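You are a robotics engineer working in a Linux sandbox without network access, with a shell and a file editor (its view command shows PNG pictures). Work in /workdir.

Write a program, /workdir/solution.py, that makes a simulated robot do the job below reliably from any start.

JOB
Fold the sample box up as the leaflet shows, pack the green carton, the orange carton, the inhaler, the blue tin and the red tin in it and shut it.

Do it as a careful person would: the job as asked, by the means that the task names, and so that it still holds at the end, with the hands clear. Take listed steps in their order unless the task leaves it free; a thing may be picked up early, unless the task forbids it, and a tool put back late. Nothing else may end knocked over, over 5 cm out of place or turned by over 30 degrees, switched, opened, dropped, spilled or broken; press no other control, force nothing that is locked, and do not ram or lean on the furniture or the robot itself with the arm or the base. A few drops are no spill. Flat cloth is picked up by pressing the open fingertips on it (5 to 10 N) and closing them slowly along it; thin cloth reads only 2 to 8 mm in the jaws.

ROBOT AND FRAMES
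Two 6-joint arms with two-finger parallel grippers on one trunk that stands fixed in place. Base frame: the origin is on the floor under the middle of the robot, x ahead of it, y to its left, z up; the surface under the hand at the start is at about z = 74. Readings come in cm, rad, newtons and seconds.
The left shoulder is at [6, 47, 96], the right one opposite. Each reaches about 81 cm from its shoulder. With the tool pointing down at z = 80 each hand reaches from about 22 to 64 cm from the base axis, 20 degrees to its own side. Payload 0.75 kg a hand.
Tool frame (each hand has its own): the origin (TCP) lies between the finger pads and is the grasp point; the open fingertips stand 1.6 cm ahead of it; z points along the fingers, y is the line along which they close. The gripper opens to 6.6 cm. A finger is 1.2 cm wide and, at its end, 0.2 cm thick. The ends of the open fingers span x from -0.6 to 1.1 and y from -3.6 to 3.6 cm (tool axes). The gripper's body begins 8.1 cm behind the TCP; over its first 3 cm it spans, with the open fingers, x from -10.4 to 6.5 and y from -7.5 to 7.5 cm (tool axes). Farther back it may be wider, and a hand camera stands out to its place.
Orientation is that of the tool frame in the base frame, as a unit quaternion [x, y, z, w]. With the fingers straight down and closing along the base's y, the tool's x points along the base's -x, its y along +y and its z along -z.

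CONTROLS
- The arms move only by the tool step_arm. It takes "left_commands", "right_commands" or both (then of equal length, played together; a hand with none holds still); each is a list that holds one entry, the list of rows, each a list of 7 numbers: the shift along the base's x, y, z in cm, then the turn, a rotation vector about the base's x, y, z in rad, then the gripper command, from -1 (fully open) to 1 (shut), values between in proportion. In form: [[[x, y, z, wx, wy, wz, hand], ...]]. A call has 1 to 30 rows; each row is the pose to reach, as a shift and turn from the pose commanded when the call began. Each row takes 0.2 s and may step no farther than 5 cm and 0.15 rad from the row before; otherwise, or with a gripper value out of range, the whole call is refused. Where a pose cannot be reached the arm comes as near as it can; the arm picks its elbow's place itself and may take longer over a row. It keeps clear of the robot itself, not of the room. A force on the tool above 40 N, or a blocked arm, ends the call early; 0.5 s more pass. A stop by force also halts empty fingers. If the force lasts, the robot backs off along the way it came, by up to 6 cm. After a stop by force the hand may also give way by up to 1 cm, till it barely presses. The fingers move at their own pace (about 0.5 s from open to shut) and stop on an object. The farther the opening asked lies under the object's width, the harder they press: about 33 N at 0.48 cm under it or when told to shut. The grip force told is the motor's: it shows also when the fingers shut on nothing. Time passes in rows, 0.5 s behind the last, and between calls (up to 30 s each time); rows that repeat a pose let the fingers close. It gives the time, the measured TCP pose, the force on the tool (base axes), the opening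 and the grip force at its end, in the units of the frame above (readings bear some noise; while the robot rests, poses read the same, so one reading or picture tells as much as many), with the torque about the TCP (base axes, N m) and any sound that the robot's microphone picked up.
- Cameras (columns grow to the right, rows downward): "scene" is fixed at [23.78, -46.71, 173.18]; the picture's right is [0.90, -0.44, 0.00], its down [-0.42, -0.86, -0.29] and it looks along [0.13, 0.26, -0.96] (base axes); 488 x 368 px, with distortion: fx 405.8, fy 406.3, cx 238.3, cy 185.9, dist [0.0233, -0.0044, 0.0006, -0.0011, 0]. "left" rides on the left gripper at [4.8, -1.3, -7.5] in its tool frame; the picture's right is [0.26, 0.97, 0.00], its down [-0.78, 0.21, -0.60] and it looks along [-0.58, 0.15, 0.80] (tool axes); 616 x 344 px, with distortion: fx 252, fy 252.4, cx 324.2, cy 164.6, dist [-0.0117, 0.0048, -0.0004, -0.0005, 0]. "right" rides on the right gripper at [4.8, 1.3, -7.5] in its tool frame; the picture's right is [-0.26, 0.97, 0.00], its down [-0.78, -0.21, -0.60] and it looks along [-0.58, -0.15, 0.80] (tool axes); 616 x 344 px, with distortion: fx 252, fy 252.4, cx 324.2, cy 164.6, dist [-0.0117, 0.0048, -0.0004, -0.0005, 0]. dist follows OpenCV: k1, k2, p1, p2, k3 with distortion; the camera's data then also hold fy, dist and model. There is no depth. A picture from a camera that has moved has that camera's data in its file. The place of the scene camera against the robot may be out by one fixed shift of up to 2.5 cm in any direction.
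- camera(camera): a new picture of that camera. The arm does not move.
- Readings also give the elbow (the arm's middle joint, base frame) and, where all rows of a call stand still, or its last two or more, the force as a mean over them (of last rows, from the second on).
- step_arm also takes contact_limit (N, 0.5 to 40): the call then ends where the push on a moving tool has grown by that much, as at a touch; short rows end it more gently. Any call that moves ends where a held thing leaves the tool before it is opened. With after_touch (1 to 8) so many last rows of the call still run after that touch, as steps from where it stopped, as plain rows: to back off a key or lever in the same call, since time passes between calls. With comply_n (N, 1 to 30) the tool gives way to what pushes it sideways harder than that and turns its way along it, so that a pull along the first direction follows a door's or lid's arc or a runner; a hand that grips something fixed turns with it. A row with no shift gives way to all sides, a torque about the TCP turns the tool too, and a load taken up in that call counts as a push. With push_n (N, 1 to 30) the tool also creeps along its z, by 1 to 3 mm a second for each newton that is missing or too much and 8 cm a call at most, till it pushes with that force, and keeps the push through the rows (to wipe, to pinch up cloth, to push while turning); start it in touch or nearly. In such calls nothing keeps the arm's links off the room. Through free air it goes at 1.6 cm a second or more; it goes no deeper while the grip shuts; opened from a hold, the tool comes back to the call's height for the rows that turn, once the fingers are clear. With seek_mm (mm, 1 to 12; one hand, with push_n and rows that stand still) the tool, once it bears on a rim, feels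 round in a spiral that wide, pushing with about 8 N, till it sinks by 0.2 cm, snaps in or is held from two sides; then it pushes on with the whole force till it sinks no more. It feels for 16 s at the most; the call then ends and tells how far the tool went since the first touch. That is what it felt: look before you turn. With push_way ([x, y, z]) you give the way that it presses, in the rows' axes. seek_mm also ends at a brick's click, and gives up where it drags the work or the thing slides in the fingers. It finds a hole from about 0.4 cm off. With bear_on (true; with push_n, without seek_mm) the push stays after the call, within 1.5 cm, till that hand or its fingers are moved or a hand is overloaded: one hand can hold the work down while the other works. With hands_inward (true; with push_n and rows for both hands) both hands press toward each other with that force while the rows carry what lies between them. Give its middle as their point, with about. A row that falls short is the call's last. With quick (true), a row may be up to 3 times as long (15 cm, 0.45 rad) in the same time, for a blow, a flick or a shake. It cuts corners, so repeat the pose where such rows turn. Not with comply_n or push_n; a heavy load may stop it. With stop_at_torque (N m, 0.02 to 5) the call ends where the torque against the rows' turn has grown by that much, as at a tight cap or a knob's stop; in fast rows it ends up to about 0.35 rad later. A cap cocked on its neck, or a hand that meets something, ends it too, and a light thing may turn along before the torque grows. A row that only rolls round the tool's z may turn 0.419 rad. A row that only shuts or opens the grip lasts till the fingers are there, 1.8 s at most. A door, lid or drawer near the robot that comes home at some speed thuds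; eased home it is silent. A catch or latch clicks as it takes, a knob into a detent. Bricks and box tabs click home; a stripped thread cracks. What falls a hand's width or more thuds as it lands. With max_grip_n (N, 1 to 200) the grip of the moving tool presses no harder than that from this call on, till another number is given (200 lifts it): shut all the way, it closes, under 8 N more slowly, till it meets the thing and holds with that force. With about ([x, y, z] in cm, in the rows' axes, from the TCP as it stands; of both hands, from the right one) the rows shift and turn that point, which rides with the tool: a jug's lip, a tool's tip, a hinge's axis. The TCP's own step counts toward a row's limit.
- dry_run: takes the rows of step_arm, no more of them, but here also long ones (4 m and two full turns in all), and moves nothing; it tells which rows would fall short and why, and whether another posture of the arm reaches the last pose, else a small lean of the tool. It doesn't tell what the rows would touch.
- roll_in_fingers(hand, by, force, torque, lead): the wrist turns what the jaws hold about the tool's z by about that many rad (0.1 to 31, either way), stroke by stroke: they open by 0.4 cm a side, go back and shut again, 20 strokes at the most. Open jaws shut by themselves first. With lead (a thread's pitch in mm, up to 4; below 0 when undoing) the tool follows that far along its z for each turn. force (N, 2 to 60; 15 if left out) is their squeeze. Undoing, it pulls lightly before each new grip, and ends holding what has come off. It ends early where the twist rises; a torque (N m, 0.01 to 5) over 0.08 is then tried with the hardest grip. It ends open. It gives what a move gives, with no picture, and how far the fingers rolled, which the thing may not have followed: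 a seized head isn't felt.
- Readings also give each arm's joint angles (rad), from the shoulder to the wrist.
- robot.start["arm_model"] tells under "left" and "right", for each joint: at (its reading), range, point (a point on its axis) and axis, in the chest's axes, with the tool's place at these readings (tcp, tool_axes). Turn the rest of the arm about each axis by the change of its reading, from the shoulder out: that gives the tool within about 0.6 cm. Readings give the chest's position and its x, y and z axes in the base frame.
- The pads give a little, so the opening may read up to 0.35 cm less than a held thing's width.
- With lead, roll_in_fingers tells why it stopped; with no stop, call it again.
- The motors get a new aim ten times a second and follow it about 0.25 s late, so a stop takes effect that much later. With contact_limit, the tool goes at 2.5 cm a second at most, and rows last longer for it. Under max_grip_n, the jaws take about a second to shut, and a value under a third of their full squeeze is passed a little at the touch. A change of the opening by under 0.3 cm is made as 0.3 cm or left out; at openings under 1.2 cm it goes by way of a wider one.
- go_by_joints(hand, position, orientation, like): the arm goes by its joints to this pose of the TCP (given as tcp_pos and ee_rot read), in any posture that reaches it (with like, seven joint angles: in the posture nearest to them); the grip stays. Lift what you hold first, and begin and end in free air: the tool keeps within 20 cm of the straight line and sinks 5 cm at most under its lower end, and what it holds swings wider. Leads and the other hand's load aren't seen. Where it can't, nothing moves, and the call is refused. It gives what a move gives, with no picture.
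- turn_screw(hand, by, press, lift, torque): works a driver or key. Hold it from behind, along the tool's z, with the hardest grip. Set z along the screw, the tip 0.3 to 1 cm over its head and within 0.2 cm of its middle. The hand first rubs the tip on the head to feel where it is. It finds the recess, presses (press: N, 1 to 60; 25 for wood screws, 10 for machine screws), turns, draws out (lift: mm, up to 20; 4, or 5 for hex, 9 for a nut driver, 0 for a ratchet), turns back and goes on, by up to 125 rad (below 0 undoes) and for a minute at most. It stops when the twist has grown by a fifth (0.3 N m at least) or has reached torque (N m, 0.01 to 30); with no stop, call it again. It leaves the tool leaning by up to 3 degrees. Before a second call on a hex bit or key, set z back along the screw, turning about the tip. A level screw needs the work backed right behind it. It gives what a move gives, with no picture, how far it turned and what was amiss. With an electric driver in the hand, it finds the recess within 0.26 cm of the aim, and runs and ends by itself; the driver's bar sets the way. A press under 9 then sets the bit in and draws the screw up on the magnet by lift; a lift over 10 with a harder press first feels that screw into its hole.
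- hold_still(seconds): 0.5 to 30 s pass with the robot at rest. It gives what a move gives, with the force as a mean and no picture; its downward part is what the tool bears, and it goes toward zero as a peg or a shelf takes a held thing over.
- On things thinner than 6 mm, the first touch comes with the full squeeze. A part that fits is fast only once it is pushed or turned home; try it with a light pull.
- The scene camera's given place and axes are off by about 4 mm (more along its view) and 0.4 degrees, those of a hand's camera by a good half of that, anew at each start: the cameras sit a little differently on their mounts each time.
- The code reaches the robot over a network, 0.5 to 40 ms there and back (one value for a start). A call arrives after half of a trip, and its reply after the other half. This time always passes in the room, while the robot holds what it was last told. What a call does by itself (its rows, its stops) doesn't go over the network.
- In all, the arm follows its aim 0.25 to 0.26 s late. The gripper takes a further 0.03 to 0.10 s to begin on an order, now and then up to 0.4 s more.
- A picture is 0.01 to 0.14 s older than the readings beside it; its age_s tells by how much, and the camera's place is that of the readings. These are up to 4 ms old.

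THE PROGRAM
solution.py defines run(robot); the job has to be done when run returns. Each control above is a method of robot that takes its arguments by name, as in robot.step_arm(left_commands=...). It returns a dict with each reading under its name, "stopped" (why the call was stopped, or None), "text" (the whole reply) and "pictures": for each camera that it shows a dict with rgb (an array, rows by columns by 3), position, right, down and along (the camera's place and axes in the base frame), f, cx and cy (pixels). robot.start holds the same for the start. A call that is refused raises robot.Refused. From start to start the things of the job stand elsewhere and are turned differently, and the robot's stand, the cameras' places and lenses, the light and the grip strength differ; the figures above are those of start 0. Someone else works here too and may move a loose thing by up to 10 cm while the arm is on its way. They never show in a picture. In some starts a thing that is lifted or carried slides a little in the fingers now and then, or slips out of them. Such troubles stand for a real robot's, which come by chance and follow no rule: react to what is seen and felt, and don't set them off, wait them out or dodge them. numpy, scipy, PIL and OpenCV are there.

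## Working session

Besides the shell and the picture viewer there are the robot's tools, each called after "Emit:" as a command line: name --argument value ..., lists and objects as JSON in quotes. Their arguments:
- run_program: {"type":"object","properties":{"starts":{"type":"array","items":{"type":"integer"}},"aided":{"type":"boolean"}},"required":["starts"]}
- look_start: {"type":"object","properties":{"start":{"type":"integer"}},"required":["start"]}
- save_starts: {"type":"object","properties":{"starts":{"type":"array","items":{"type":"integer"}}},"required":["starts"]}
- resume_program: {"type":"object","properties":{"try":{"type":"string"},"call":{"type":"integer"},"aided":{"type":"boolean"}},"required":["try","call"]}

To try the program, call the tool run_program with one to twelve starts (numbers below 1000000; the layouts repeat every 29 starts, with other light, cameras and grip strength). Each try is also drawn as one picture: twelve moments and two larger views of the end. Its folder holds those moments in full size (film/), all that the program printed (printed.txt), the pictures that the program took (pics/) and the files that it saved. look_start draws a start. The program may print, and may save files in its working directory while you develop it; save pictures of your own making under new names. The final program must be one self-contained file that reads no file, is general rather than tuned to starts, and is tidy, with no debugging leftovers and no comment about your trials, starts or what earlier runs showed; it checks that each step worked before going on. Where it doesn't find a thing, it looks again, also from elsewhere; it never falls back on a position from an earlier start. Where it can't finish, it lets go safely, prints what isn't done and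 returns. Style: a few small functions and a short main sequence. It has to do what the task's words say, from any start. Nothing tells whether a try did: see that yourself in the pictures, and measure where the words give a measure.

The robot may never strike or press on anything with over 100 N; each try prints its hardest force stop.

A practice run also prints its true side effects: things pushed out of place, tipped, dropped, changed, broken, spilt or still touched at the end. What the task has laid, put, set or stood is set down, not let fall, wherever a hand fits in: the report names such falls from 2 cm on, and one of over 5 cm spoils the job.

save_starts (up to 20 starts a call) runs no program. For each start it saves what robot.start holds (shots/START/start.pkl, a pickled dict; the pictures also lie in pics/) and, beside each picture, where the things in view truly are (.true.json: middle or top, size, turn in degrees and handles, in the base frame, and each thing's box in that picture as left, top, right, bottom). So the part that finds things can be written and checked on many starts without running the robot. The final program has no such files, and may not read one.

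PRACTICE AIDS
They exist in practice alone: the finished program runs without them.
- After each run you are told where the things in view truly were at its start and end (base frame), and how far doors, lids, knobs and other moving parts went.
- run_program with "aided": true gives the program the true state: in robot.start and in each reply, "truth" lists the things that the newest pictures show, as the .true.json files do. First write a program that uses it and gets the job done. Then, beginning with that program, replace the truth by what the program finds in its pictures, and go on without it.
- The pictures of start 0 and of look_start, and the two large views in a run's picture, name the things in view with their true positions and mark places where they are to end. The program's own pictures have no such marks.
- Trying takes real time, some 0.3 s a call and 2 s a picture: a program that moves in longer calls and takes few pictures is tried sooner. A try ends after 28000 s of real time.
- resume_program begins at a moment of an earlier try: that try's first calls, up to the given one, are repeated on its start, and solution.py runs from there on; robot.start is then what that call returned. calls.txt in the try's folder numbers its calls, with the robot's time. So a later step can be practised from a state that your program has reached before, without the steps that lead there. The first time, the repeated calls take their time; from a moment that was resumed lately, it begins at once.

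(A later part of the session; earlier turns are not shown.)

```bash
cd /workdir; cat src/p4.py src/p5.py
```

```text
# ---------------------------------------------------------------- moving

OPEN, TIP = 6.6, np.array([0.2, 0, 1.6])
DOWN = np.diag([-1., 1, -1])
HULL = np.array([*product([0.2], (-3.5, 3.5), [1.6]), *product((-2.5, 2.5), (-7.5, 7.5), (-8.1, -10.5)),
                 *product([6.5], (-2, 2), (-6.5, -12)), *product([-10.4], (-2.5, 2.5), (-8.1, -12)), *product((-4.5, 4.5), (-4.5, 4.5), [-22])])
SAG = np.array([0.145, 0.145, 0.145, 0.6, 0.45, 0.6]) * DEG     # a joint's give, for each N m of the arm's weight
SOFT = np.array([0.19, 0.19, 0.19, 0.6, 0.5, 0.6]) * DEG        # and for each N m of a push
STICK = np.array([0.13, 0.22, 0.25, 0.2, 0.24, 0.19]) * DEG     # what friction holds back without load
RUB = np.array([0.05, 0.09, 0.055, 0.1, 0.1, 0.1]) * DEG        # and for each N m


def loads(sign, q, push, finger):
    """The joints' torques from the arm's weight, and from a push of the fingertip that lies `finger` along y."""
    F = [shift(6, -47 * sign, 96)] + chain(sign, q)
    p = np.array([T[:3, 3] for T in F])
    axes = np.array([T[:3, :3] @ axis for T, axis in zip(F, (Z * sign, Y, Y, Z * sign, Y, Z * sign))])

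    def torques(last, point, force):
        return (axes * np.cross(point - p[:6], force)).sum(1) * (np.arange(6) <= last) / 100
    weight = torques(1, p[1:3].mean(0), -7.8 * Z) + torques(2, p[2:4].mean(0), -7.8 * Z)
    return weight + torques(5, at(F[6], -11 * Z), -8.3 * Z), torques(5, at(F[6], TIP + finger * Y), -push)


def bridged(last, rows):
    """The rows, with more put in wherever a step would be too long for the robot."""
    for aim, *more in rows:
        far = max(norm(aim[:3, 3] - last[:3, 3]) / 4.8, norm(rotvec(aim[:3, :3] @ last[:3, :3].T)) / 0.14)
        yield from [(between(last, aim, f), *more) for f in fractions(far)]
        last = aim


class Arm:
    """Moves the true tool along poses, leading each joint by what its give and its friction hold back."""

    def __init__(self, robot, belief, side):
        self.robot, self.belief, self.side, self.sign = robot, belief, side, SIGN[side]
        self.reading, self.width = robot.start, robot.start[side + '_gripper_width']
        self.drag, self.crept, self.clicks, self.other = np.zeros(6), False, 0, None
        self.restart()

    def restart(self):
        """Take it that the arm is meant to be where it is."""
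        self.wanted, self.push, self.leaning = self.joints(), np.zeros(3), np.zeros(3)
        self.aim = fk(self.sign, self.wanted - SAG * loads(self.sign, self.wanted, self.push, 0)[0])

    def joints(self):
        return np.delete(self.reading[self.side + '_joint angles'], 2)

    def offsets(self):
        return self.belief.x[Belief.JOINTS[self.side]]

    def pose(self):
        return fk(self.sign, self.joints() + self.offsets())

    @property
    def goal(self):
        return fk(self.sign, self.wanted + self.offsets())

    def opening(self):
        return self.reading[self.side + '_gripper_width']

    def rows(self, stops, speed, push, finger, free):
        """For each row: the pose to command, the opening, the joint angles meant, and the state of their friction."""
        rows, A, w0, drag, pushed = [], self.goal, self.width, self.drag, self.push
        q0 = self.joints() if free else self.wanted
        for stop in stops:
            B, w1 = stop if isinstance(stop, tuple) else (A, stop) if np.isscalar(stop) else (stop, w0)
            d, r = B[:3, 3] - A[:3, 3], rotvec(B[:3, :3] @ A[:3, :3].T)
            for f in fractions(max(norm(d) / (0.2 * speed), norm(r) / min(0.13, 0.02 * speed), norm(push - pushed) / 10,
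                                   abs(w1 - w0) / (0.2 * speed))):
                q = ik(self.sign, between(A, B, f)) - self.offsets()
                weight, load = loads(self.sign, q, pushed + (push - pushed) * f, finger)
                lead = -SOFT * load if push.any() else q - q0
                drag, q0 = np.clip(drag + lead / (0.1 * DEG), -1, 1), q
                aim = fk(self.sign, q - SAG * weight - SOFT * load + drag * (STICK + RUB * np.abs(weight)))
                rows.append((aim, w0 + (w1 - w0) * f, q, drag))
            A, w0, pushed = B, w1, push
        return rows

    def move(self, *stops, speed=12, push=(0, 0, 0), finger=0, free=False, rest=0, holding=False, **options):
        """Go through the stops: poses, openings, or (pose, opening). Fails if the robot stops short."""
        push = np.array(push, float)
        if free:
            self.aim, self.leaning = shift(*-self.leaning) @ self.aim, np.zeros(3)
        rows = self.rows(stops, speed, push, finger, free)
        rows += rows[-1:] * max(rest, int(rows[-1][1] != (rows[-2][1] if rows[1:] else self.width)))
        rows = [(T, w, q, drag) for (T, _, q, drag), w in zip(rows, [self.width] + [row[1] for row in rows])]
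        while rows:
            rows = list(bridged(self.aim, rows))
            part, rows = rows[:30], rows[30:]
            commands = [[*(T[:3, 3] - self.aim[:3, 3]), *rotvec(T[:3, :3] @ self.aim[:3, :3].T),
                         float(np.clip(1 - 2 * w / OPEN, -1, 1))] for T, w, _, _ in part]
            self.reading = self.robot.step_arm(**{self.side + '_commands': [commands]}, **options)
            (self.aim, self.width, self.wanted, self.drag), self.push = part[-1], push
            self.clicks += self.reading.get('heard', '').count('click')
            stopped = self.reading['stopped']
            if stopped or 'out of reach' in self.reading['text']:
                self.restart()
                if f'({self.other.side} hand)' in (stopped or ''):
                    self.other.reading = self.reading
                    self.other.restart()
                slipped = re.search(r'row (\d+).*left the tool', stopped or '')
                need(slipped and not holding)
                rows = part[max(0, min(int(slipped[1]), len(part)) - 2):] + rows
        self.crept |= 'push_n' in options
        if free:
            read, meant = fk(self.sign, self.joints()), fk(self.sign, self.wanted)
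            miss = np.clip(read[:3, 3] - meant[:3, 3], -1.5, 1.5) * (0.35, 0.35, 0.9 if self.crept else 0.35)
            self.aim = pose(self.aim[:3, :3] @ rot(0.35 * rotvec(meant[:3, :3].T @ read[:3, :3])), self.aim[:3, 3] + miss)
            self.crept = False

    def press(self, *stops, force=13, rub=0, **options):
        """Move while bearing down on the table; rub is the push that it takes to slide."""
        push = rub - (force + 2) * Z
        if abs(push[2] - self.push[2]) > 7:
            self.move(self.goal, push=push, finger=options.get('finger', 0))
        self.move(*stops, push=push, push_n=force, push_way=[0, 0, -1], **options)

    def land(self, T, finger=0, force=4):
        """Let the fingertips sink gently onto what lies under them at T."""
        self.move(shift(0, 0, 0.7) @ T, free=True)
        self.press(self.goal, force=force, finger=finger, rest=4)
        self.sunk(0.7)

    def sunk(self, depth):
        """Take note that pressing has led the tool so much deeper."""
        self.aim, self.wanted = shift(0, 0, -depth) @ self.aim, ik(self.sign, shift(0, 0, -depth) @ self.goal) - self.offsets()

    def follow(self, *stops, tries=2, speed=6, **options):
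        """Move against a load, leaning into it by as much as the tool trails."""
        for _ in range(tries):
            self.move(*stops, speed=speed, **options)
            miss, stops = fk(self.sign, self.joints())[:3, 3] - fk(self.sign, self.wanted)[:3, 3], (self.goal,)
            if norm(miss) < 0.15:
                break
            miss *= min(0.7, 0.4 / norm(miss))
            self.aim, self.leaning = shift(*miss) @ self.aim, self.leaning + miss

    def insist(self, *stops, **options):
        """Follow, and take it up again where a stop cuts it short."""
        for _ in range(3):
            with suppress(Failed):
                return self.follow(*stops, **options)

    def settle(self, tolerance=0.2):
        """In free air: correct till the tool is where it is meant to be."""
        for _ in range(4):
            if norm(self.pose()[:3, 3] - self.goal[:3, 3]) < tolerance:
                break
            self.move(self.goal, free=True)

    def route(self, T, over, start=None):
        """Up till the hand is `over` the table, across while rolling the way the wrist can, and down to T."""
        def raised(P):
            P = shift(0, 0, max(0, TABLE + over - at(P, HULL)[:, 2].min())) @ P
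            return shift(*wrist(self.sign, P) * min(0, 58.8 / norm(wrist(self.sign, P)) - 1)) @ P
        A, B = raised(self.goal if start is None else start), raised(T)
        qa, qb = ik(self.sign, A), ik(self.sign, B)
        return [raised(pose(fk(self.sign, qa + (qb - qa) * f)[:3, :3], between(A, B, f)[:3, 3])) for f in np.linspace(0, 1, 5)] + [T]

    def travel(self, T, width=OPEN, over=9.5, **options):
        way = self.route(T, over)
        self.move(way[0], *[(P, width) for P in way[1:]], free=True, speed=20, **options)

    def let_go(self, away=0):
        """Open a little and lift the hand from wherever it has got to, going `away` from the robot's body."""
        self.width = self.opening()
        self.move((shift(away, 0, 0) @ self.pose(), min(OPEN, self.width + 1.5)), free=True, max_grip_n=200)
        self.move(shift(0, 0, 1.5) @ self.pose())
        self.move(shift(0, 0, 8) @ self.goal, free=True)


class Room:
    """What stands about: the robot's platform, the table's near edge, the leaflet and the board with the samples on it."""

    def __init__(self):
        self.edge, self.leaflet, self.board, self.load = 0, lying(46, -22, 0), lying(99, 99, 0), 1.9

    def before_leaflet(self, P):
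        x, y, z = np.moveaxis(at(inv(self.leaflet), P), -1, 0)
        return np.max([np.maximum(z - 0.8, 0) * 0.5 - x * 0.866, np.abs(y) - 23, z - 28], 0)

    def gap(self, P):
        """About how far points are from the leaflet and the board."""
        x, y, z = np.moveaxis(at(inv(self.board), P), -1, 0)
        off = np.maximum(np.abs(x) - 8.3, np.abs(y) - 14.3)
        return np.min([self.before_leaflet(P), np.maximum(off, z), np.maximum(off + 1.6, z - self.load)], 0)

    def floor(self, p):
        return TABLE + (0.9 if (np.abs(at(inv(self.board), p))[:2] < (8, 14)).all() else 0.15)

    def for_hand(self, sign, T):
        """The room, in cm, that an arm has to spare along a run of tool poses (the last axis of the batch)."""
        P, q, tip = at(T, HULL), ik(sign, T), T[..., :3, 3]
        jump = np.abs(np.diff(q, axis=-2, prepend=q[..., :1, :])).max(-1)
        platform = np.maximum(P[..., 0] - np.where(HULL[:, 2] > 0, 20.3, 19), np.minimum(P[..., 2] - 85, 4 * (P[..., 2] - 85)))
        return np.min([self.gap(P).min(-1), platform.min(-1),
                       np.maximum(P[..., 0] - self.edge - 1, 9 * (P[..., 2] - TABLE - 0.6)).min(-1),
                       59.1 - norm(wrist(sign, T), axis=-1), np.hypot(tip[..., 0] - 6, tip[..., 1] + 47 * sign) - 27,
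                       15 * (np.minimum(q - LIMITS[0], LIMITS[1] - q)[..., [0, 1, 3, 4, 5]].min(-1) - 0.06),
                       15 * (q[..., 4] - 0.12), 15 * (np.pi - jump)], 0).min(-1)

    def for_box(self, B, points):
        """The room that the box has to spare at B."""
        P = at(B, points)
        platform = P[..., 0] - np.where(P[..., 2] > TABLE + 2, 17, 11)
        return np.minimum(np.minimum(self.gap(P), platform).min(-1), B[..., 0, 3] - self.edge - 3)


# ---------------------------------------------------------------- looking, and making room for a step

SIDES = (1, -1)


def tool(z, y, tip, offset=0):
    """The tool pose whose fingers point along z and close along y; tip lies `offset` along y from between their ends."""
    z = unit(z)
    y = unit(y - z * (z @ y))
    R = np.array([np.cross(y, z), y, z]).T
    return pose(R, tip - R @ (TIP + Y * offset))


def jaws(side, tilt, width, x, z=CARD, lean=0):
    """The hand with one fingertip at (x, 0, z) and the other `width` from it, `tilt` degrees above the x axis."""
    c, s = polar(tilt)
    return tool((s, -np.tan(lean * DEG), -c), -side * np.array([c, 0, s]), np.array([x, 0, z]), side * width / 2)


def crease(name, along=0):
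    """The frame on the table at a flat panel's crease, x pointing outward."""
    _, point, axis, _ = PANELS[name]
    out = np.cross(Z, axis)
    return pose(np.array([out, np.cross(Z, out), Z]).T, np.array([*point, 0.]) + np.abs(axis) * along)


class Stance:
    """The ways in which an arm can do a step, each given by its extreme tool poses in the box frame."""

    def __init__(self, side, poses, *choices, slack=0):
        self.side, self.choices, self.slack = side, list(product(*choices)), slack
        self.poses = np.array([poses(*choice) for choice in self.choices])

    def keep(self, wanted):
        self.choices, self.poses = [choice for choice, ok in zip(self.choices, wanted) if ok], self.poses[wanted]

    def room(self, room, B):
        return room.for_hand(SIGN[self.side], B[..., None, None, :, :] @ self.poses) + self.slack

    def spare(self, room, places):
        return batched(lambda B: self.room(room, B).max(-1), places)


class Job:
    """The arms, and what is known of the box and the room."""

    def __init__(self, robot):
        self.robot, self.belief, self.room = robot, Belief(), Room()
        self.right, self.left = Arm(robot, self.belief, 'right'), Arm(robot, self.belief, 'left')
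        self.right.other, self.left.other = self.left, self.right
        self.angle, self.box, self.locked, self.views, self.seen = self.belief.angle, self.belief.box, False, [], {}
        self.rng, self.failures = np.random.default_rng(1), 0

    def varied(self, scores):
        """The scores of plans, shaken the more the more moves have just failed, so that the same is not tried again."""
        return scores + self.rng.normal(0, 0.25 * min(self.failures, 4), np.shape(scores))

    def view(self, name):
        return View(name, self.robot.camera(camera=name)['pictures'][name], self.belief)

    def park(self, arm):
        """Out of the other arm's way, with the camera on the box."""
        x, y = self.box()[:2, 3]
        if arm is self.left:
            arm.travel(pose(rot(X * -15 * DEG) @ rot(Z * -80 * DEG) @ DOWN, (30, y + 37, 98)), over=14)
        else:
            arm.travel(pose(rot(Z * 85 * DEG) @ DOWN, (33, y - 30, 101)), over=22)

    def clear(self):
        """Let go and park both arms, whichever of them can go first."""
        self.release()
        for arm in (self.left, self.right, self.left):
            with suppress(Failed):
                self.park(arm)

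    def overlook(self, arm, point, height=15, backs=(9, 5, 0)):
        """Hold the hand, as upright as it can reach, where its camera sees this point of the box."""
        facing, point = heading(arm.goal @ pose(DOWN)), at(self.box(), point)
        axis = unit((point[1] + 47 * arm.sign, 6 - point[0], 0))
        places = np.array([turn(axis, lean * DEG, point) @ lying(*point[:2], facing + spin) @ pose(DOWN, (-back, 0, height))
                           for spin in (0, 25, -25) for lean in (0, 7, 14, -7, 21) for back in backs])
        arm.travel(places[np.minimum(self.room.for_hand(arm.sign, places[:, None]), 1).argmax()])

    def look(self, guesses={}):
        """Find the box again, if need be from elsewhere; guesses are the likely angles of the creases just worked on."""
        for least in (0.55, 0.5, 0.3):
            self.views = [self.view(name) for name in ('scene', 'left', 'right')]
            if self.belief.update(self.views, guesses, LOCKED if self.locked else (), least):
                return
            self.clear()
        raise Failed('the box cannot be made out')

    def points(self):
        F = self.belief.frames()[EDGES.panel[::5]]
        return np.vstack([at(F, EDGES.point[::5, None])[:, 0], *self.belief.bodies()])

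    def choose(self, stance):
        """The way of doing a step that has room and needs the least roll of the wrist."""
        arm = getattr(self, stance.side)
        roll = np.abs(ik(arm.sign, self.box() @ stance.poses[:, 0])[:, 5] - arm.joints()[5])
        score = np.minimum(stance.room(self.room, self.box()), 1.5) - 0.05 * roll - 0.02 * np.arange(len(roll))
        return stance.choices[self.varied(score).argmax()]

    def make_room(self, *stances, later=(), least=0.3):
        """Carry the box to where these steps have room, and the later ones too if that can be."""
        for _ in range(2):
            now = min(stance.room(self.room, self.box()).max() for stance in stances) - max(0, self.failures - 1)
            plan = now < least and plan_carry(self, stances, later, now)
            if not plan:
                return
            try:
                carry(self, *plan)
            except Failed:
                self.release()
            self.look()
            board, area = find_board(self.views, self.room.board, 6, range(-12, 13, 6))
            if area > 450:
                self.room.board = board

    def attempts(self, count, what, done, act, guesses=dict):
        """Act till a step is done. After a failed move the hands let go, and the box is looked at anew."""
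        for _ in range(count):
            if done():
                return
            try:
                act()
                self.failures = 0
            except Failed:
                self.failures += 1
                self.release()
                self.look(guesses())
        need(done(), what)

    def release(self):
        for arm in (self.left, self.right):
            for away in (0, 2, 3):
                with suppress(Failed):
                    if at(arm.pose(), HULL)[:, 2].min() < TABLE + 9:
                        arm.let_go(away)
                    break


def pinches(job):
    """Poses in the box frame for pinching a side wall that stands, clear of the lid once that is raised."""
    grips = [crease(name, along) @ jaws(side, 0, 0, 2.6 * np.cos(job.angle(name) * DEG), 2.6) for name in ('far side', 'near side')
             if job.angle(name) > 65 for along in (0, -2.5, 2.5)[:2 + job.locked] for side in SIDES]
    return [T for T in grips if job.angle('back') < 20 or at(T, HULL)[:, 1].min() > -8.5]


def plan_carry(job, stances, later, now):
    """The grip and the way to the best place for the box; None if no place is better than the present one."""
    room, start, points = job.room, job.box(), job.points()
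    G = np.array(pinches(job) or [jaws(side, 0, OPEN, -OPEN / 2) for side in SIDES])
    B = lying(*lattice(np.arange(24, 47), np.arange(-34, -3), np.arange(-35, 36, 5) if pinches(job) else heading(start)))
    free = batched(lambda some: room.for_box(some, points), B)
    B, free = B[free > 0.1], free[free > 0.1]
    spare = np.min([stance.spare(room, B) for stance in stances] + [free + 0.7], 0)
    keep = spare > max(now + 0.3, min(spare.max() - 1.5, 0.6))
    if not keep.any():
        return None
    B, free, spare = B[keep], free[keep], spare[keep]
    score = 3 * np.minimum(spare, 2.2) + 0.3 * np.minimum(free, 3) - 0.02 * np.abs(heading(B) - heading(start))
    score -= 0.03 * norm(B[:, :2, 3] - start[:2, 3], axis=1)
    for stance in later:
        ahead = stance.spare(room, B)
        score += 0.5 * np.clip(ahead, -2, 2.2) + (ahead > 0.8)
    B = B[np.argsort(-job.varied(score))]
    for goal in [*B[:100], *B[100::len(B) // 100 + 1]]:
        vias = between(start, goal, 0.5), lying(goal[0, 3], start[1, 3], heading(goal)), lying(start[0, 3], goal[1, 3], heading(start))
        ways = np.array([[between(P, Q, f) for P, Q in ((start, via), (via, goal)) for f in np.linspace(0, 1, 12)] for via in vias])
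        free, hand = room.for_box(ways, points), room.for_hand(1, ways[:, None] @ G[:, None])
        fits = (hand > -1) & (free.min(1, keepdims=True) > min(0, free[0, 0] - 0.2))
        if fits.any():
            score = job.varied(np.minimum(hand, 2) + 6 * np.minimum(free, 2).mean(1, keepdims=True)) - 99 * ~fits
            way, grip = np.unravel_index(score.argmax(), score.shape)
            return G[grip], vias[way], goal


def carry(job, grip, via, goal):
    """Slide the box over the table: by a side wall or, while none stands, with the fingertips pressed on its floor."""
    arm, start = job.right, job.box()
    job.belief.place(max(start, goal, key=lambda B: B[1, 3]), 1)
    job.park(job.left)
    job.belief.place(start, 1)
    arm.travel(shift(0, 0, 3.5) @ start @ grip, 3 if pinches(job) else OPEN, max(9.5, job.points()[:, 2].max() - TABLE + 4))
    if pinches(job):
        arm.move(start @ grip, 0, max_grip_n=200)
        arm.move(via @ grip, goal @ grip, speed=8, holding=True)
        arm.move(3, shift(0, 0, 4) @ goal @ grip, free=True)
    else:
        arm.land(start @ grip)
        arm.press(via @ grip, goal @ grip, force=5, speed=6, rub=4 * unit(goal[:3, 3] - start[:3, 3]))
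        arm.move(shift(0, 0, 3) @ arm.goal, free=True)
    job.belief.place(goal, 1)
    job.overlook(arm, (0, 0, 0))


# ---------------------------------------------------------------- the survey at the start

def viewpoints(job, arm, count):
    """Move the arm through varied poses from which its camera sees the blank."""
    rng = job.rng
    for _ in range(20000):
        R = rot((*rng.uniform(-0.6, 0.6, 2) * (1 if arm is job.right else 1.5), 0)) @ rot(Z * rng.uniform(-1.7, 1.7)) @ DOWN
        sight = R @ (-0.42, -0.15 * arm.sign, 0.9)
        target = at(job.box(), (*rng.uniform(-6, 6, 2), 0)) + Y * (6 if arm is job.left else -2)
        T = pose(R, target - sight * rng.uniform(22, 30) - R @ MOUNT[arm.side][:3, 3])
        turned = norm(rotvec(R @ arm.goal[:3, :3].T))
        if sight[2] < -0.7 and 0.6 < turned < 1.5 and at(T, HULL)[:, 2].min() > TABLE + 8:
            way = np.array(arm.route(T, 8))
            if job.room.for_hand(arm.sign, way[-1:]) > 3 and job.room.for_hand(arm.sign, way[2:]) > 0:
                arm.travel(T, over=8)
                count -= 1
                yield job.view(arm.side)
        if not count:
            return


def calibrate(job):
    """Find the blank and calibrate the arms and cameras on its edges. Gives the views; none if it was hidden or moved."""
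    belief, rng = job.belief, job.rng
    belief.forget()
    job.left.travel(pose(DOWN, (30, 26, 100) + rng.uniform(-2, 2, 3)), over=20)
    job.right.travel(pose(rot(Z * 70 * DEG) @ DOWN, (32, -48, 102) + rng.uniform(-2, 2, 3)), over=20)
    views = [job.view('scene')]
    B, area = find_blank(views, belief, lying(35, -18, 0), 22, range(-45, 46, 5))
    if area < 300:
        return []
    belief.place(B, 4)
    job.room.leaflet = shift(-2, 0, 0) @ find_leaflet(views)[0]
    belief.fit(views, (10, 7, 4, 3), find_blank(views, belief, B, 5, range(-6, 7, 2))[0])
    for arm, count in ((job.right, 8), (job.left, 6)):
        for view in viewpoints(job, arm, count):
            belief.fit([view], (14, 10, 7, 4, 3, 3), find_blank([view], belief, job.box(), 6, range(-8, 9, 2))[0])
            views.append(view)
        job.park(arm)
        views += [job.view('scene'), job.view(arm.side)]
    first, last = (find_blank([view], belief, job.box(), 12, range(-24, 25, 2))[0] for view in (views[0], views[-2]))
    return views if norm(first[:3, 3] - last[:3, 3]) + 0.2 * abs(heading(first) - heading(last)) < 1.2 else []


def survey(job):
    """Find the blank, the table's edge, the leaflet and the board."""
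    room, views = job.room, []
    for _ in range(3):
        with suppress(Failed):
            views = views or calibrate(job)
    need(views, 'the blank is not to be seen')
    room.edge, room.leaflet = find_edge(views), find_leaflet(views)[0]
    room.board = find_board(views, lying(47, 15, 0, TABLE + 0.9), 22, range(0, 180, 6))[0]
    job.belief.update(views[-2:], {}, (), 0.5)
```

```bash
cd /workdir; cat dev/harness.py; cat dev/build.py; cat dev/ed.py
```

```text
# ================================================================ DEV HARNESS
import pickle, time, sys, os, traceback, copy, resource
np.set_printoptions(precision=2, suppress=True, linewidth=170)
TRUE = {'front': 'front wall', 'top': 'wall top', 'inner': 'inner wall', 'back': 'back wall', 'lid': 'lid', 'flap': 'lid flap'}
for _a, _b in (('far', 'left'), ('near', 'right')):
    TRUE.update({_a + ' side': _b + ' side', _a + ' front ear': _b + ' front ear', _a + ' back ear': _b + ' back ear', _a + ' wing': _b + ' lid wing'})
SHORT = {n: ''.join(w[0] for w in n.split()).upper() if ' ' in n else n for n in TRUE}
LOG = None


def log(*a):
    print(*a, file=LOG, flush=True)


def xyw(T):
    return '(%.1f %.1f %.1f)' % (T[0, 3], T[1, 3], heading(T))


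class Proxy:
    def __init__(s, robot):
        s._r, s.start, s.Refused, s.t, s.truth, s.pics = robot, robot.start, robot.Refused, robot.start.get('t', 0), {}, []
        s.calls, s.fresh = open('calls.pkl', 'wb'), {}
        s.note(robot.start)

    def note(s, r):
        s.t = r.get('t', s.t)
        for t in r.get('truth') or []:
            s.truth[t['name'].replace('sample box ', '')] = t
            s.fresh[t['name'].replace('sample box ', '')] = s.t

    def __getattr__(s, name):
        f = getattr(s._r, name)

        def call(**kw):
            r = f(**kw)
            s.note(r)
            if name == 'camera':
                p = dict(r['pictures'][kw['camera']])
                p['png'] = cv2.imencode('.png', p.pop('rgb'))[1]
                s.pics.append((kw['camera'], p))
            else:
                pickle.dump((s.t, name, kw, {k: v for k, v in r.items() if k not in ('pictures', 'truth', 'arm_model')}, brief(s), sys._getframe(2).f_code.co_name), s.calls)
                s.calls.flush()
                ex = [l[:150] for l in r['text'].split('\n') if 'reach' in l or l.startswith('heard')]
                if r.get('stopped') or ex:
                    log('   ! %.1f' % s.t, re.sub(r'stopped in |; the commanded.*|\(the readings.*| on the tool passed its limit', '', r.get('stopped') or '')[:110], *[e.replace('hand out of reach, approached as far as the arm can', 'reach') for e in ex], '<', ' '.join(sys._getframe(k).f_code.co_name for k in (2, 3, 4)))
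            return r
        return call


def tbox(robot):
    b = robot.truth.get('sample box')
    if b:
        yaw = (b['yaw'] - 180) * DEG
        ax = [robot.truth[n] for n in ('front wall', 'back wall', 'left side', 'right side') if robot.fresh.get(n) == robot.fresh['sample box']]
        if ax:
            yaw += (np.arctan2(ax[0]['axis'][1], ax[0]['axis'][0]) - yaw + np.pi / 4) % (np.pi / 2) - np.pi / 4
        return lying(*b['centre'][:2], yaw / DEG)


def brief(robot):
    B = tbox(robot)
    if B is None:
        return ''
    return xyw(B) + ' tilt %s ' % robot.truth['sample box']['tilt'] + ' '.join('%s=%.0f' % (SHORT[n], robot.truth[m]['now']) for n, m in TRUE.items() if m in robot.truth and abs(robot.truth[m]['now']) > 0.5)


def compare(job):
    robot, B = job.robot, tbox(job.robot)
    s = xyw(job.box())
    if B is None:
        return s + ' ' + ' '.join('%s=%.0f' % (SHORT[n], job.angle(n)) for n in TRUE if abs(job.angle(n)) > 1)
    s += ' off ' + xyw(inv(B) @ job.box())
    for n, m in TRUE.items():
        if m in robot.truth and (abs(robot.truth[m]['now']) > 1 or abs(job.angle(n)) > 1):
            d = job.angle(n) - robot.truth[m]['now']
            s += ' %s=%.0f' % (SHORT[n], robot.truth[m]['now']) + ('(%+.0f)' % d + '*' * int(abs(d) > 8) if abs(d) > 2.5 else '')
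    return s


def state(job):
    d = {k: v for k, v in job.__dict__.items() if k not in ('robot', 'belief', 'room', 'right', 'left', 'angle', 'box', 'views')}
    arms = {a.side: {k: ({q: w for q, w in v.items() if q not in ('pictures', 'truth', 'text', 'arm_model')} if k == 'reading' else v)
                     for k, v in a.__dict__.items() if k not in ('robot', 'belief', 'other')} for a in (job.right, job.left)}
    return copy.deepcopy(dict(job=d, arms=arms, belief=job.belief.__dict__, room=job.room.__dict__, t=job.robot.t, step=CURRENT[0], truth=job.robot.truth, fresh=job.robot.fresh))


def restore(job, d):
    job.__dict__.update(d['job']); job.belief.__dict__.update(d['belief']); job.room.__dict__.update(d['room'])
    job.right.__dict__.update(d['arms']['right']); job.left.__dict__.update(d['arms']['left'])


def record(job, kind, before, args):
    with open('looks.pkl', 'ab') as f:
        pickle.dump(dict(kind=kind, before=before, after=state(job), args=args, pics=job.robot.pics), f)
    job.robot.pics = []


CURRENT = [0]
_look = Job.look


def _logged_look(job, *a, **k):
    before, t0 = state(job), time.process_time()
    if CURRENT[0]:
        job.robot.pics = []
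    out = _look(job, *a, **k)
    log('look %.1f' % job.robot.t, compare(job), '| %.2f' % getattr(job.belief, 'share', 0) + ' again' * (len(job.robot.pics) > 3 and CURRENT[0] > 0))
    if CONFIG.get('rescue') and CURRENT[0]:
        robot, B = job.robot, tbox(job.robot)
        E = inv(B) @ job.box()
        if norm(E[:2, 3]) > 1.6 or abs(heading(E)) > 4:
            log('  RESCUE box'); job.belief.place(B, 0.3)
        for n, m in TRUE.items():
            if m in robot.truth and robot.fresh[m] > robot.t - 12 and abs(job.angle(n) - robot.truth[m]['now']) > 9:
                log('  RESCUE', n); job.belief.expect(n, robot.truth[m]['now'], 2)
    if CURRENT[0]:
        record(job, 'look', before, (a, k))
    return out


_locate = locate


def locate(job, sample):
    before = state(job)
    T = _locate(job, sample)
    t = job.robot.truth.get(sample.name)
    if CURRENT[0]:
        log('  locate %.1f' % job.robot.t, sample.name, xyw(T), 'in box', xyw(inv(job.box()) @ T), *(['off', xyw(inv(lying(*t['centre'][:2], t['yaw'])) @ T), 'z', t['centre'][2], 'tilt', t['tilt']] if t else []))
        record(job, 'locate', before, sample.name)
    return T


_take = take


def take(arm, sample, T):
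    log('> take', sample.name, JOB[0].debug)
    try:
        _take(arm, sample, T)
    finally:
        log('  opening', arm.opening(), 'dz %.2f' % (arm.pose()[2, 3] - T[2, 3]))


JOB = []


Job.look = _logged_look
_choose = Job.choose


def _logged_choose(job, stance):
    out = _choose(job, stance)
    spare = stance.room(job.room, job.box())[stance.choices.index(out)]
    if spare < 0.3:
        log('  tight %.1f' % spare, next((k for k, v in globals().items() if v is stance), ''), out)
    return out


Job.choose = _logged_choose


def _trace(name, show):
    f = globals().get(name)

    def g(*a, **k):
        log('>', name, show(*a))
        try:
            return f(*a, **k)
        except Failed as e:
            log('  FAILED in', name, e)
            raise
    if f:
        globals()[name] = g


_trace('stroke', lambda arm, C, side, panel, angle: 'side %d len %.1f from %.0f' % (side, panel.length, angle))
_trace('bend_over', lambda arm, C, side, panel, angle: 'side %d len %.1f from %.0f' % (side, panel.length, angle))
_trace('carry', lambda job, grip, via, goal: xyw(goal))
for _n in ('fold_ear', 'straighten', 'spread_ear'):
    _trace(_n, lambda job, name, *a: name)
for _n in ('roll_over', 'squeeze_home', 'lower_lid', 'tuck_flap', 'bear_on'):
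    _trace(_n, lambda *a: '')


def run(robot):
    global LOG
    LOG = open('log.txt', 'w')
    robot = Proxy(robot)
    job, first = Job(robot), 0
    JOB.append(job)
    if CONFIG.get('resume'):
        best = None
        import glob
        for folder in [g for pat in str(CONFIG['resume']).split(',') for g in glob.glob('/workdir/runs/%s*/looks.pkl' % pat)]:
            with open(folder, 'rb') as f:
                try:
                    while True:
                        d = pickle.load(f)['after']
                        d['miss'] = abs(d['t'] - robot.t) + sum(norm(np.array(d['arms'][a]['reading'][a + '_joint angles']) - robot.start[a + '_joint angles']) for a in SIGN) * 20
                        d['folder'] = folder
                        if best is None or d['miss'] <= best['miss']:
                            best = d
                except (EOFError, pickle.UnpicklingError):
                    pass
        restore(job, best)
        robot.truth = {**best['truth'], **robot.truth}; robot.fresh = {**best['fresh'], **robot.fresh}
        first = CONFIG.get('first', max(1, best['step']))
        log('resumed', best['folder'].split('/')[-2], round(best['miss'], 2), best['t'], robot.t, first)
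        CURRENT[0] = first
        record(job, 'resume', state(job), None)
    try:
        if 'patch' in CONFIG:
            exec(CONFIG['patch'], globals(), dict(job=job))
        for k, (name, step) in enumerate(STEPS):
            if first <= k <= CONFIG.get('last', 99):
                CURRENT[0] = k
                log('==', name, '%.0f' % robot.t)
                before = state(job)
                step(job)
                if k == 0:
                    record(job, 'survey', before, None)
                    log('leaflet', xyw(job.room.leaflet), 'board', xyw(job.room.board), compare(job), 'edge', job.room.edge, 'calib', job.belief.x[:6] / DEG, job.belief.x[12:18] / DEG)
        log('DONE %.0f' % robot.t)
    except (Failed, robot.Refused) as error:
        log('STOPPED', error, '%.0f' % robot.t, traceback.format_exc().split('\n')[-4].strip()[:100])
        job.release()
    except Exception:
        log('CRASH', traceback.format_exc())
    log('cpu %.0f mem %.0f' % (time.process_time(), resource.getrusage(0).ru_maxrss / 1024))
"""build.py final | build.py key=value ..."""
import glob,sys
src=''.join(open(f).read() for f in sorted(glob.glob('/workdir/src/p[0-9].py')))
if sys.argv[1:]!=['final']:
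    cfg={}
    for a in sys.argv[1:]:
        k,v=a.split('=',1); cfg[k]=int(v) if v.isdigit() and k!='resume' else open(v[1:]).read() if v.startswith('@') else v
    src+=open('/workdir/dev/harness.py').read()+'\n\nCONFIG = %r\n'%cfg
compile(src,'solution.py','exec'); open('/workdir/solution.py','w').write(src); print(len(src.split('\n')),'lines')
def sub(f,a,b,n=1):
    f='/workdir/'+f; s=open(f).read(); assert a in s,(f,a[:60]); assert n==0 or s.count(a)==n,(f,a[:60],s.count(a)); open(f,'w').write(s.replace(a,b))
def cut(f,a,z,b):
    """replace from the start of a up to (not including) z"""
    f='/workdir/'+f; s=open(f).read(); i=s.index(a); j=s.index(z,i+1) if z else len(s); open(f,'w').write(s[:i]+b+s[j:])
```

```bash
cd /workdir; ls runs | tail -14; for s in 53 57; do echo == $s; grep -n -A22 -B8 "== lock" runs/089_start$s/log.txt | cut -c1-230; done
```

```text
087_start21
088_start21
089_start31
089_start41
089_start42
089_start43
089_start49
089_start50
089_start51
089_start52
089_start53
089_start55
089_start56
089_start57
== 53
44-> stroke side -1 len 5.0 from 35
45-look 435.9 (41.1 -28.6 -2.1) off (-0.6 -0.2 -0.4) top=70 inner=1 FS=80 FFE=68 FBE=70(+5) NS=78 NFE=73 NBE=67 | 0.88
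46-> bend_over side -1 len 5.0 from 72
47-look 456.4 (40.9 -29.3 -1.8) off (-0.6 -0.3 -0.1) top=81 inner=1 FS=80 FFE=68 FBE=70(+5) NS=78 NFE=73 NBE=67 | 0.86
48-> stroke side -1 len 5.5 from -0
49-look 480.7 (40.7 -30.8 -1.2) off (-0.6 -0.3 -0.1) front=27 top=82 inner=2 FS=75 FFE=68 FBE=70(+5) NS=75 NFE=73 NBE=67 | 0.82
50-> stroke side -1 len 5.5 from 28
51-look 499.6 (40.3 -32.2 -0.4) off (-0.7 -0.2 -0.4) front=38 top=77 FS=73 FFE=68 FBE=70(+5) NS=73 NFE=73 NBE=67 | 0.82
52:== lock the front wall 500
53-> straighten far side
54-look 510.5 (40.3 -32.1 0.2) off (-0.6 -0.3 -0.4) front=13 top=77 inner=0 FS=84 FFE=68 FBE=70(+5) NS=73 NFE=73 NBE=67 | 0.82
55-> straighten near side
56-look 522.2 (40.5 -31.9 0.4) off (-0.6 -0.2 -0.2) front=12 top=77 inner=0 FS=84 FFE=68 FBE=70(+5) NS=82 NFE=72 NBE=67 | 0.83
57-> carry (32.0 -12.0 0.0)
58-look 539.8 (32.0 -11.9 0.6) off (-0.6 -0.2 -0.5) front=11 top=77 inner=0 FS=84 FFE=68 FBE=70 FW=1 NS=82 NFE=72 NBE=67 NW=1 | 0.84
59-look 546.7 (32.0 -12.0 0.7) off (-0.6 -0.3 -0.4) front=11 top=77 inner=0 FS=84 FFE=68 FBE=70 FW=1 NS=82 NFE=72 NBE=67 NW=1 | 0.88
60-> bear_on 
61-> roll_over 
62-   ! 583.9 row 2 (left hand): the force at 40 N  < move follow insist
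63-> squeeze_home 
64-   ! 596.9 row 2 (left hand): the held thing left the tool < move follow insist
65-   ! 670.4 row 2 (left hand): the force at 40 N  < move follow insist
66-  FAILED in squeeze_home the tabs do not take
67-look 679.2 (33.1 -15.0 0.7) off (-0.2 -0.1 -1.1) front=52(+6) top=27(-35)* inner=52(+32)* FS=71(+9)* FFE=73(-6) FBE=67(+5) FW=1 NS=71(+10)* NFE=74(-3) NBE=62(+3) NW=1 | 0.70
68-> carry (35.0 -10.5 -5.0)
69-look 693.4 (35.8 -10.6 -4.1) off (-0.6 -0.2 -0.1) front=49(+5) top=27(-35)* inner=52(+32)* FS=83 FFE=81(-14)* FBE=67(+4) NS=71 NFE=73 NBE=62 NW=1 | 0.76
70-look 700.9 (35.8 -10.7 -4.1) off (-0.5 -0.2 -0.1) front=49(+4) top=27(-34)* inner=52(+32)* FS=83 FFE=81(-14)* FBE=67 NS=71 NFE=73 NBE=62 NW=1 | 0.88
71-> bear_on 
72-> roll_over 
73-   ! 740.0 row 3 (left hand): the force at 40 N  < move follow insist
74-> squeeze_home 
== 57
57-> stroke side -1 len 5.0 from 36
58-look 503.9 (41.1 -24.2 2.0) off (0.6 0.2 0.3) top=70(+5) inner=1(-5) FS=76 FFE=66 FBE=70 NS=78 NFE=73 NBE=67 | 0.83
59-> bend_over side -1 len 5.0 from 72
60-look 525.0 (40.8 -24.7 2.5) off (0.6 0.2 0.8) top=81(+6) inner=2(-6) FS=77 FFE=66 FBE=70 NS=77 NFE=73 NBE=67 | 0.84
61-> stroke side -1 len 5.5 from -0
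62-look 547.4 (40.7 -25.2 2.9) off (0.6 0.2 0.6) front=23 top=81(+6) inner=2(-6) FS=74 FFE=66 FBE=70 NS=75 NFE=73 NBE=67 | 0.82
63-> stroke side -1 len 5.5 from 23
64-look 567.6 (40.4 -26.8 4.0) off (0.7 0.2 0.5) front=38 top=77(+4) inner=1(-6) FS=72 FFE=66 FBE=70 NS=73 NFE=73 NBE=66 | 0.82
65:== lock the front wall 568
66-> straighten far side
67-look 579.3 (40.2 -26.6 4.3) off (0.6 0.1 0.8) front=13 top=77 inner=1 FS=84 FFE=66 FBE=70 NS=73 NFE=73 NBE=66(+3) | 0.82
68-> straighten near side
69-look 590.8 (40.5 -26.5 4.1) off (0.6 0.2 0.7) front=11 top=77 inner=1 FS=84 FFE=66 FBE=70(-3) NS=80 NFE=72 NBE=66(+3) | 0.78
70-> carry (34.0 -10.5 5.0)
71-look 609.2 (34.1 -10.7 5.2) off (0.4 0.1 0.7) front=11 top=77 FS=84 FFE=65 FBE=70 FW=1 NS=80 NFE=72 NBE=66(+3) NW=1 | 0.81
72-look 616.6 (34.0 -10.7 5.3) off (0.3 0.1 0.7) front=11 top=77 FS=84 FFE=65 FBE=70 FW=1 NS=80 NFE=72 NBE=66 NW=1 | 0.89
73-> bear_on 
74-> roll_over 
75-   ! 654.6 row 2 (left hand): the force at 40 N  < move follow insist
76-> squeeze_home 
77-   ! 668.3 row 2 (left hand): the held thing left the tool < move follow insist
78-  FAILED in squeeze_home the tabs do not take
79-look 757.9 (34.5 -13.5 5.8) off (0.4 0.1 0.7) front=52(+4) top=29(-27)* inner=58(+25)* FS=83 FFE=82(-15)* FBE=70 FW=1 NS=80 NFE=79(-7) NBE=65(+3) | 0.85 again
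80-> carry (36.0 -9.0 10.0)
81-look 771.0 (36.6 -8.7 10.4) off (0.3 0.1 0.6) front=51(+4) top=29(-28)* inner=57(+25)* FS=83 FFE=81(-14)* FBE=70 FW=1 NS=79 NFE=79(-5) NBE=65 | 0.85
82-look 778.4 (36.6 -8.8 10.3) off (0.3 0.1 0.6) front=51(+4) top=29(-27)* inner=57(+25)* FS=83 FFE=81(-14)* FBE=70 FW=1 NS=79 NFE=79(-4) NBE=65 | 0.90
83-> bear_on 
84-> roll_over 
85-> squeeze_home 
86-   ! 837.0  heard: click, click < move follow insist
87-   ! 840.2 row 4 (left hand): the force at 40 N  < move let_go release
```

```bash
cd /workdir; cat dev/cl.py; cat dev/lg.py; sed -n 1,115p src/p2.py | head -60
```

```text
"""cl.py RUN t0 t1 [crease] : calls with the fingertips in the (true box) crease frame"""
from lib import *
run,t0,t1=sys.argv[1],float(sys.argv[2]),float(sys.argv[3])
C=crease(sys.argv[4]) if len(sys.argv)>4 else np.eye(4)
recs=records(run); st=min(recs,key=lambda r:abs(r['after']['t']-t0))['after']; b=belief_of(st)
tb=st['truth']['sample box']; old={}
for t,name,kw,r,br,who in calls(run):
    if not t0<=t<=t1: continue
    side='left' if 'left_commands' in kw else 'right'
    m=re.match(r'\((\S+) (\S+) (\S+)\) tilt (\S+) (.*)',br)
    if m:
        B=lying(*map(float,m.groups()[:3])); new=dict(x.split('=') for x in m[5].split())
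        if 'off' not in old: old['off']=inv(B)@b.box()
        ch=' '.join('%s=%s'%kv for kv in new.items() if old.get(kv[0])!=kv[1]); old.update(new); B=B@old['off']
    else: B,ch=b.box(),''
    T=inv(B@C)@fk(SIGN[side],np.delete(r[side+'_joint angles'],2)+b.x[Belief.JOINTS[side]]); w=r[side+'_gripper_width']
    f=lambda p:'(%.1f %.1f %.1f)'%tuple(p)
    o={k:v for k,v in kw.items() if 'commands' not in k and k!='push_way'}
    print('%.1f'%t,side[0],who[:8],'n%d'%len(kw[side+'_commands'][0]),' '.join('%s=%s'%(k[:4],v) for k,v in o.items()),f(at(T,TIP-Y*w/2)),f(at(T,TIP+Y*w/2)),'w%.2f g%.0f'%(w,r[side+'_grip_force']),'F(%.0f %.0f %.0f)'%tuple((B@C)[:3,:3].T@r[side+'_wrist_force']),m and '[%s %s %s t%s]'%m.groups()[:4],ch,'STOP' if r['stopped'] else '')
"""lg.py RUN [t0 [t1]] : compact log"""
import sys,re,glob
t0=float(sys.argv[2]) if sys.argv[2:] else 0; t1=float(sys.argv[3]) if sys.argv[3:] else 1e9
for d in sorted(glob.glob('/workdir/runs/%s*'%sys.argv[1]) if '_' not in sys.argv[1] else ['/workdir/runs/'+sys.argv[1]]):
    print('\n#####',d.split('/')[-1],end=''); old={}; box=None; t=0
    for l in open(d+'/log.txt'):
        l=l.rstrip(); out=''
        m=re.match(r'look (\S+) \((.*?)\) off \((.*?)\)(.*)\| (.*)',l)
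        if m:
            t=float(m[1]); b=list(map(float,m[2].split())); off=list(map(float,m[3].split())); ch=[]
            for a in m[4].split():
                k,v=a.split('='); x=float(re.match(r'-?\d+',v)[0]); e=re.search(r'\((.*)\)',v)
                if abs(x-old.get(k,0))>4 or '*' in v: ch.append('%s=%d%s'%(k,x,'(%s)'%e[1] if e and abs(float(e[1]))>5 else '')); old[k]=x
            out=' '+' '.join(ch)
            if box is None or abs(b[0]-box[0])+abs(b[1]-box[1])>3 or abs(b[2]-box[2])>6: out+=' @%.0f,%.0f,%.0f'%tuple(b); box=b
            if abs(off[0])>1.2 or abs(off[1])>1.2 or abs(off[2])>2: out+=' OFF(%s)'%m[3]
            if 'again' in m[5] or float(m[5][:4])<0.6: out+=' share '+m[5]
            out+=' t%.0f;'%t
        elif l.startswith('=='): t=float(l.split()[-1]); out='\n'+l
        elif l.startswith('> stroke'): out=' s'+'+-'[' -1' in l[:16]]
        elif l.startswith('> bend'): out=' B'
        elif l.startswith('>'): out=' '+re.sub(r'np\.\w+\((.*?)\)',r'\1',l[2:]).replace('fold_ear','E').replace('far ','f').replace('near ','n').replace('front ear','f').replace('back ear','b')
        elif l.startswith('   !'):
            m=re.match(r'   ! (\S+) (.*?)< (.*)',l); t=float(m[1]); w=m[2]
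            if 'left the tool' in w and 'pack' not in m[3] and 'act' not in m[3]: continue
            out=' !%s[%s %s]'%(m[1],re.sub(r'row \d+ \((.)\w+ hand\): the ',r'\1 ',w).strip()[:90],m[3].split()[-1])
        elif l.startswith('leaflet') or l.startswith('cpu'): continue
        elif l.startswith('  RESCUE'): out=' R:'+l[9:]
        elif l.startswith('  locate'): t=float(l.split()[1]); out='\n  '+l[9:]
        else: out=' '+l.strip()[:200] if l.startswith('  ') else '\n'+l[:200]
        if t0<=t<=t1: print(out,end='')
print()
# ---------------------------------------------------------------- the box: u across, v toward the front wall, z up

CARD = 0.3


def _panels():
    """name: (parent, point on the crease, crease axis, outline of the flat blank)"""
    def both(*pts):
        return list(pts) + [(-u, v) for u, v in pts[::-1]]
    P = {'base': (None, (0, 0), X, both((9.15, -7.16), (9.15, 7.16))),
         'front': ('base', (0, 7.16), X, both((9.3, 7.16), (9.3, 12.06))),
         'top': ('front', (0, 12.06), X, both((8.86, 12.06), (8.86, 12.74))),
         'inner': ('top', (0, 12.74), X, both((8.86, 12.74), (8.57, 17.43))),
         'back': ('base', (0, -7.16), -X, both((9.15, -12.04), (9.15, -7.16))),
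         'lid': ('back', (0, -12.04), -X, both((8.68, -25.36), (8.68, -12.04))),
         'flap': ('lid', (0, -25.36), -X, both((7.0, -29.35), (8.17, -25.36)))}
    for s, n in ((1, 'far '), (-1, 'near ')):
        def one(*pts):
            return [(s * u, v) for u, v in pts][::s]
        P[n + 'side'] = ('base', (s * 9.15, 0), -s * Y, one((9.15, -6.83), (14.02, -6.83), (14.02, 6.83), (9.15, 6.83)))
        P[n + 'front ear'] = (n + 'side', (0, 6.83), X,
                              one((9.45, 6.83), (13.83, 6.83), (13.83, 10.8), (12.83, 12.79), (9.45, 12.79)))
        P[n + 'back ear'] = (n + 'side', (0, -6.83), -X,
                             one((9.45, -12.49), (12.83, -12.49), (13.83, -10.5), (13.83, -6.83), (9.45, -6.83)))
        P[n + 'wing'] = ('lid', (s * 8.68, 0), -s * Y, one((8.68, -24.65), (12.74, -23.07), (12.74, -17.2), (11.69, -15.15),
                                                          (10.42, -13.51), (9.6, -13.0), (8.68, -12.75)))
        P[n + 'tab'] = ('inner', (0, 17.43), X, one((3.35, 17.41), (6.75, 17.41), (6.65, 17.73), (3.45, 17.73)))
    return P


PANELS = _panels()
NAMES = list(PANELS)
OUTLINE, STEP, LINE = range(3)


def panel_frames(angles):
    """For each panel, the motion from the flat blank (its mid-plane at z = 0) into the box frame."""
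    F = []
    for (parent, point, axis, _), angle in zip(PANELS.values(), angles):
        F.append(F[NAMES.index(parent)] @ turn(axis, angle, (*point, 0)) if parent else shift(0, 0, CARD / 2))
    return np.array(F)


class Edges:
    """Points along the card's edges, creases and slots, and the faces that hide them."""

    def __init__(self):
        self.faces, self.slabs, rows = [], [], []
        self.moved_by = np.zeros((len(NAMES), len(NAMES)))
        for k, (name, (parent, point, axis, outline)) in enumerate(PANELS.items()):
            if parent:
                self.moved_by[k] = self.moved_by[NAMES.index(parent)]
                self.moved_by[k, k] = 1
            A = np.c_[np.array(outline), np.zeros(len(outline))]
            D = np.roll(A, -1, 0) - A
            N = np.cross(D / norm(D, axis=1)[:, None], Z)
            self.faces.append((np.r_[N, [Z, -Z]], np.r_[(N * A).sum(1), CARD / 2, CARD / 2]))
            self.slabs.append(np.r_[A + Z * CARD / 2, A - Z * CARD / 2])
            for a, d, n in zip(A, D, N):
                crease = parent not in (None, 'front', 'top', 'inner') and abs(n @ axis) + abs((a - (*point, 0)) @ n) < 0.01
```

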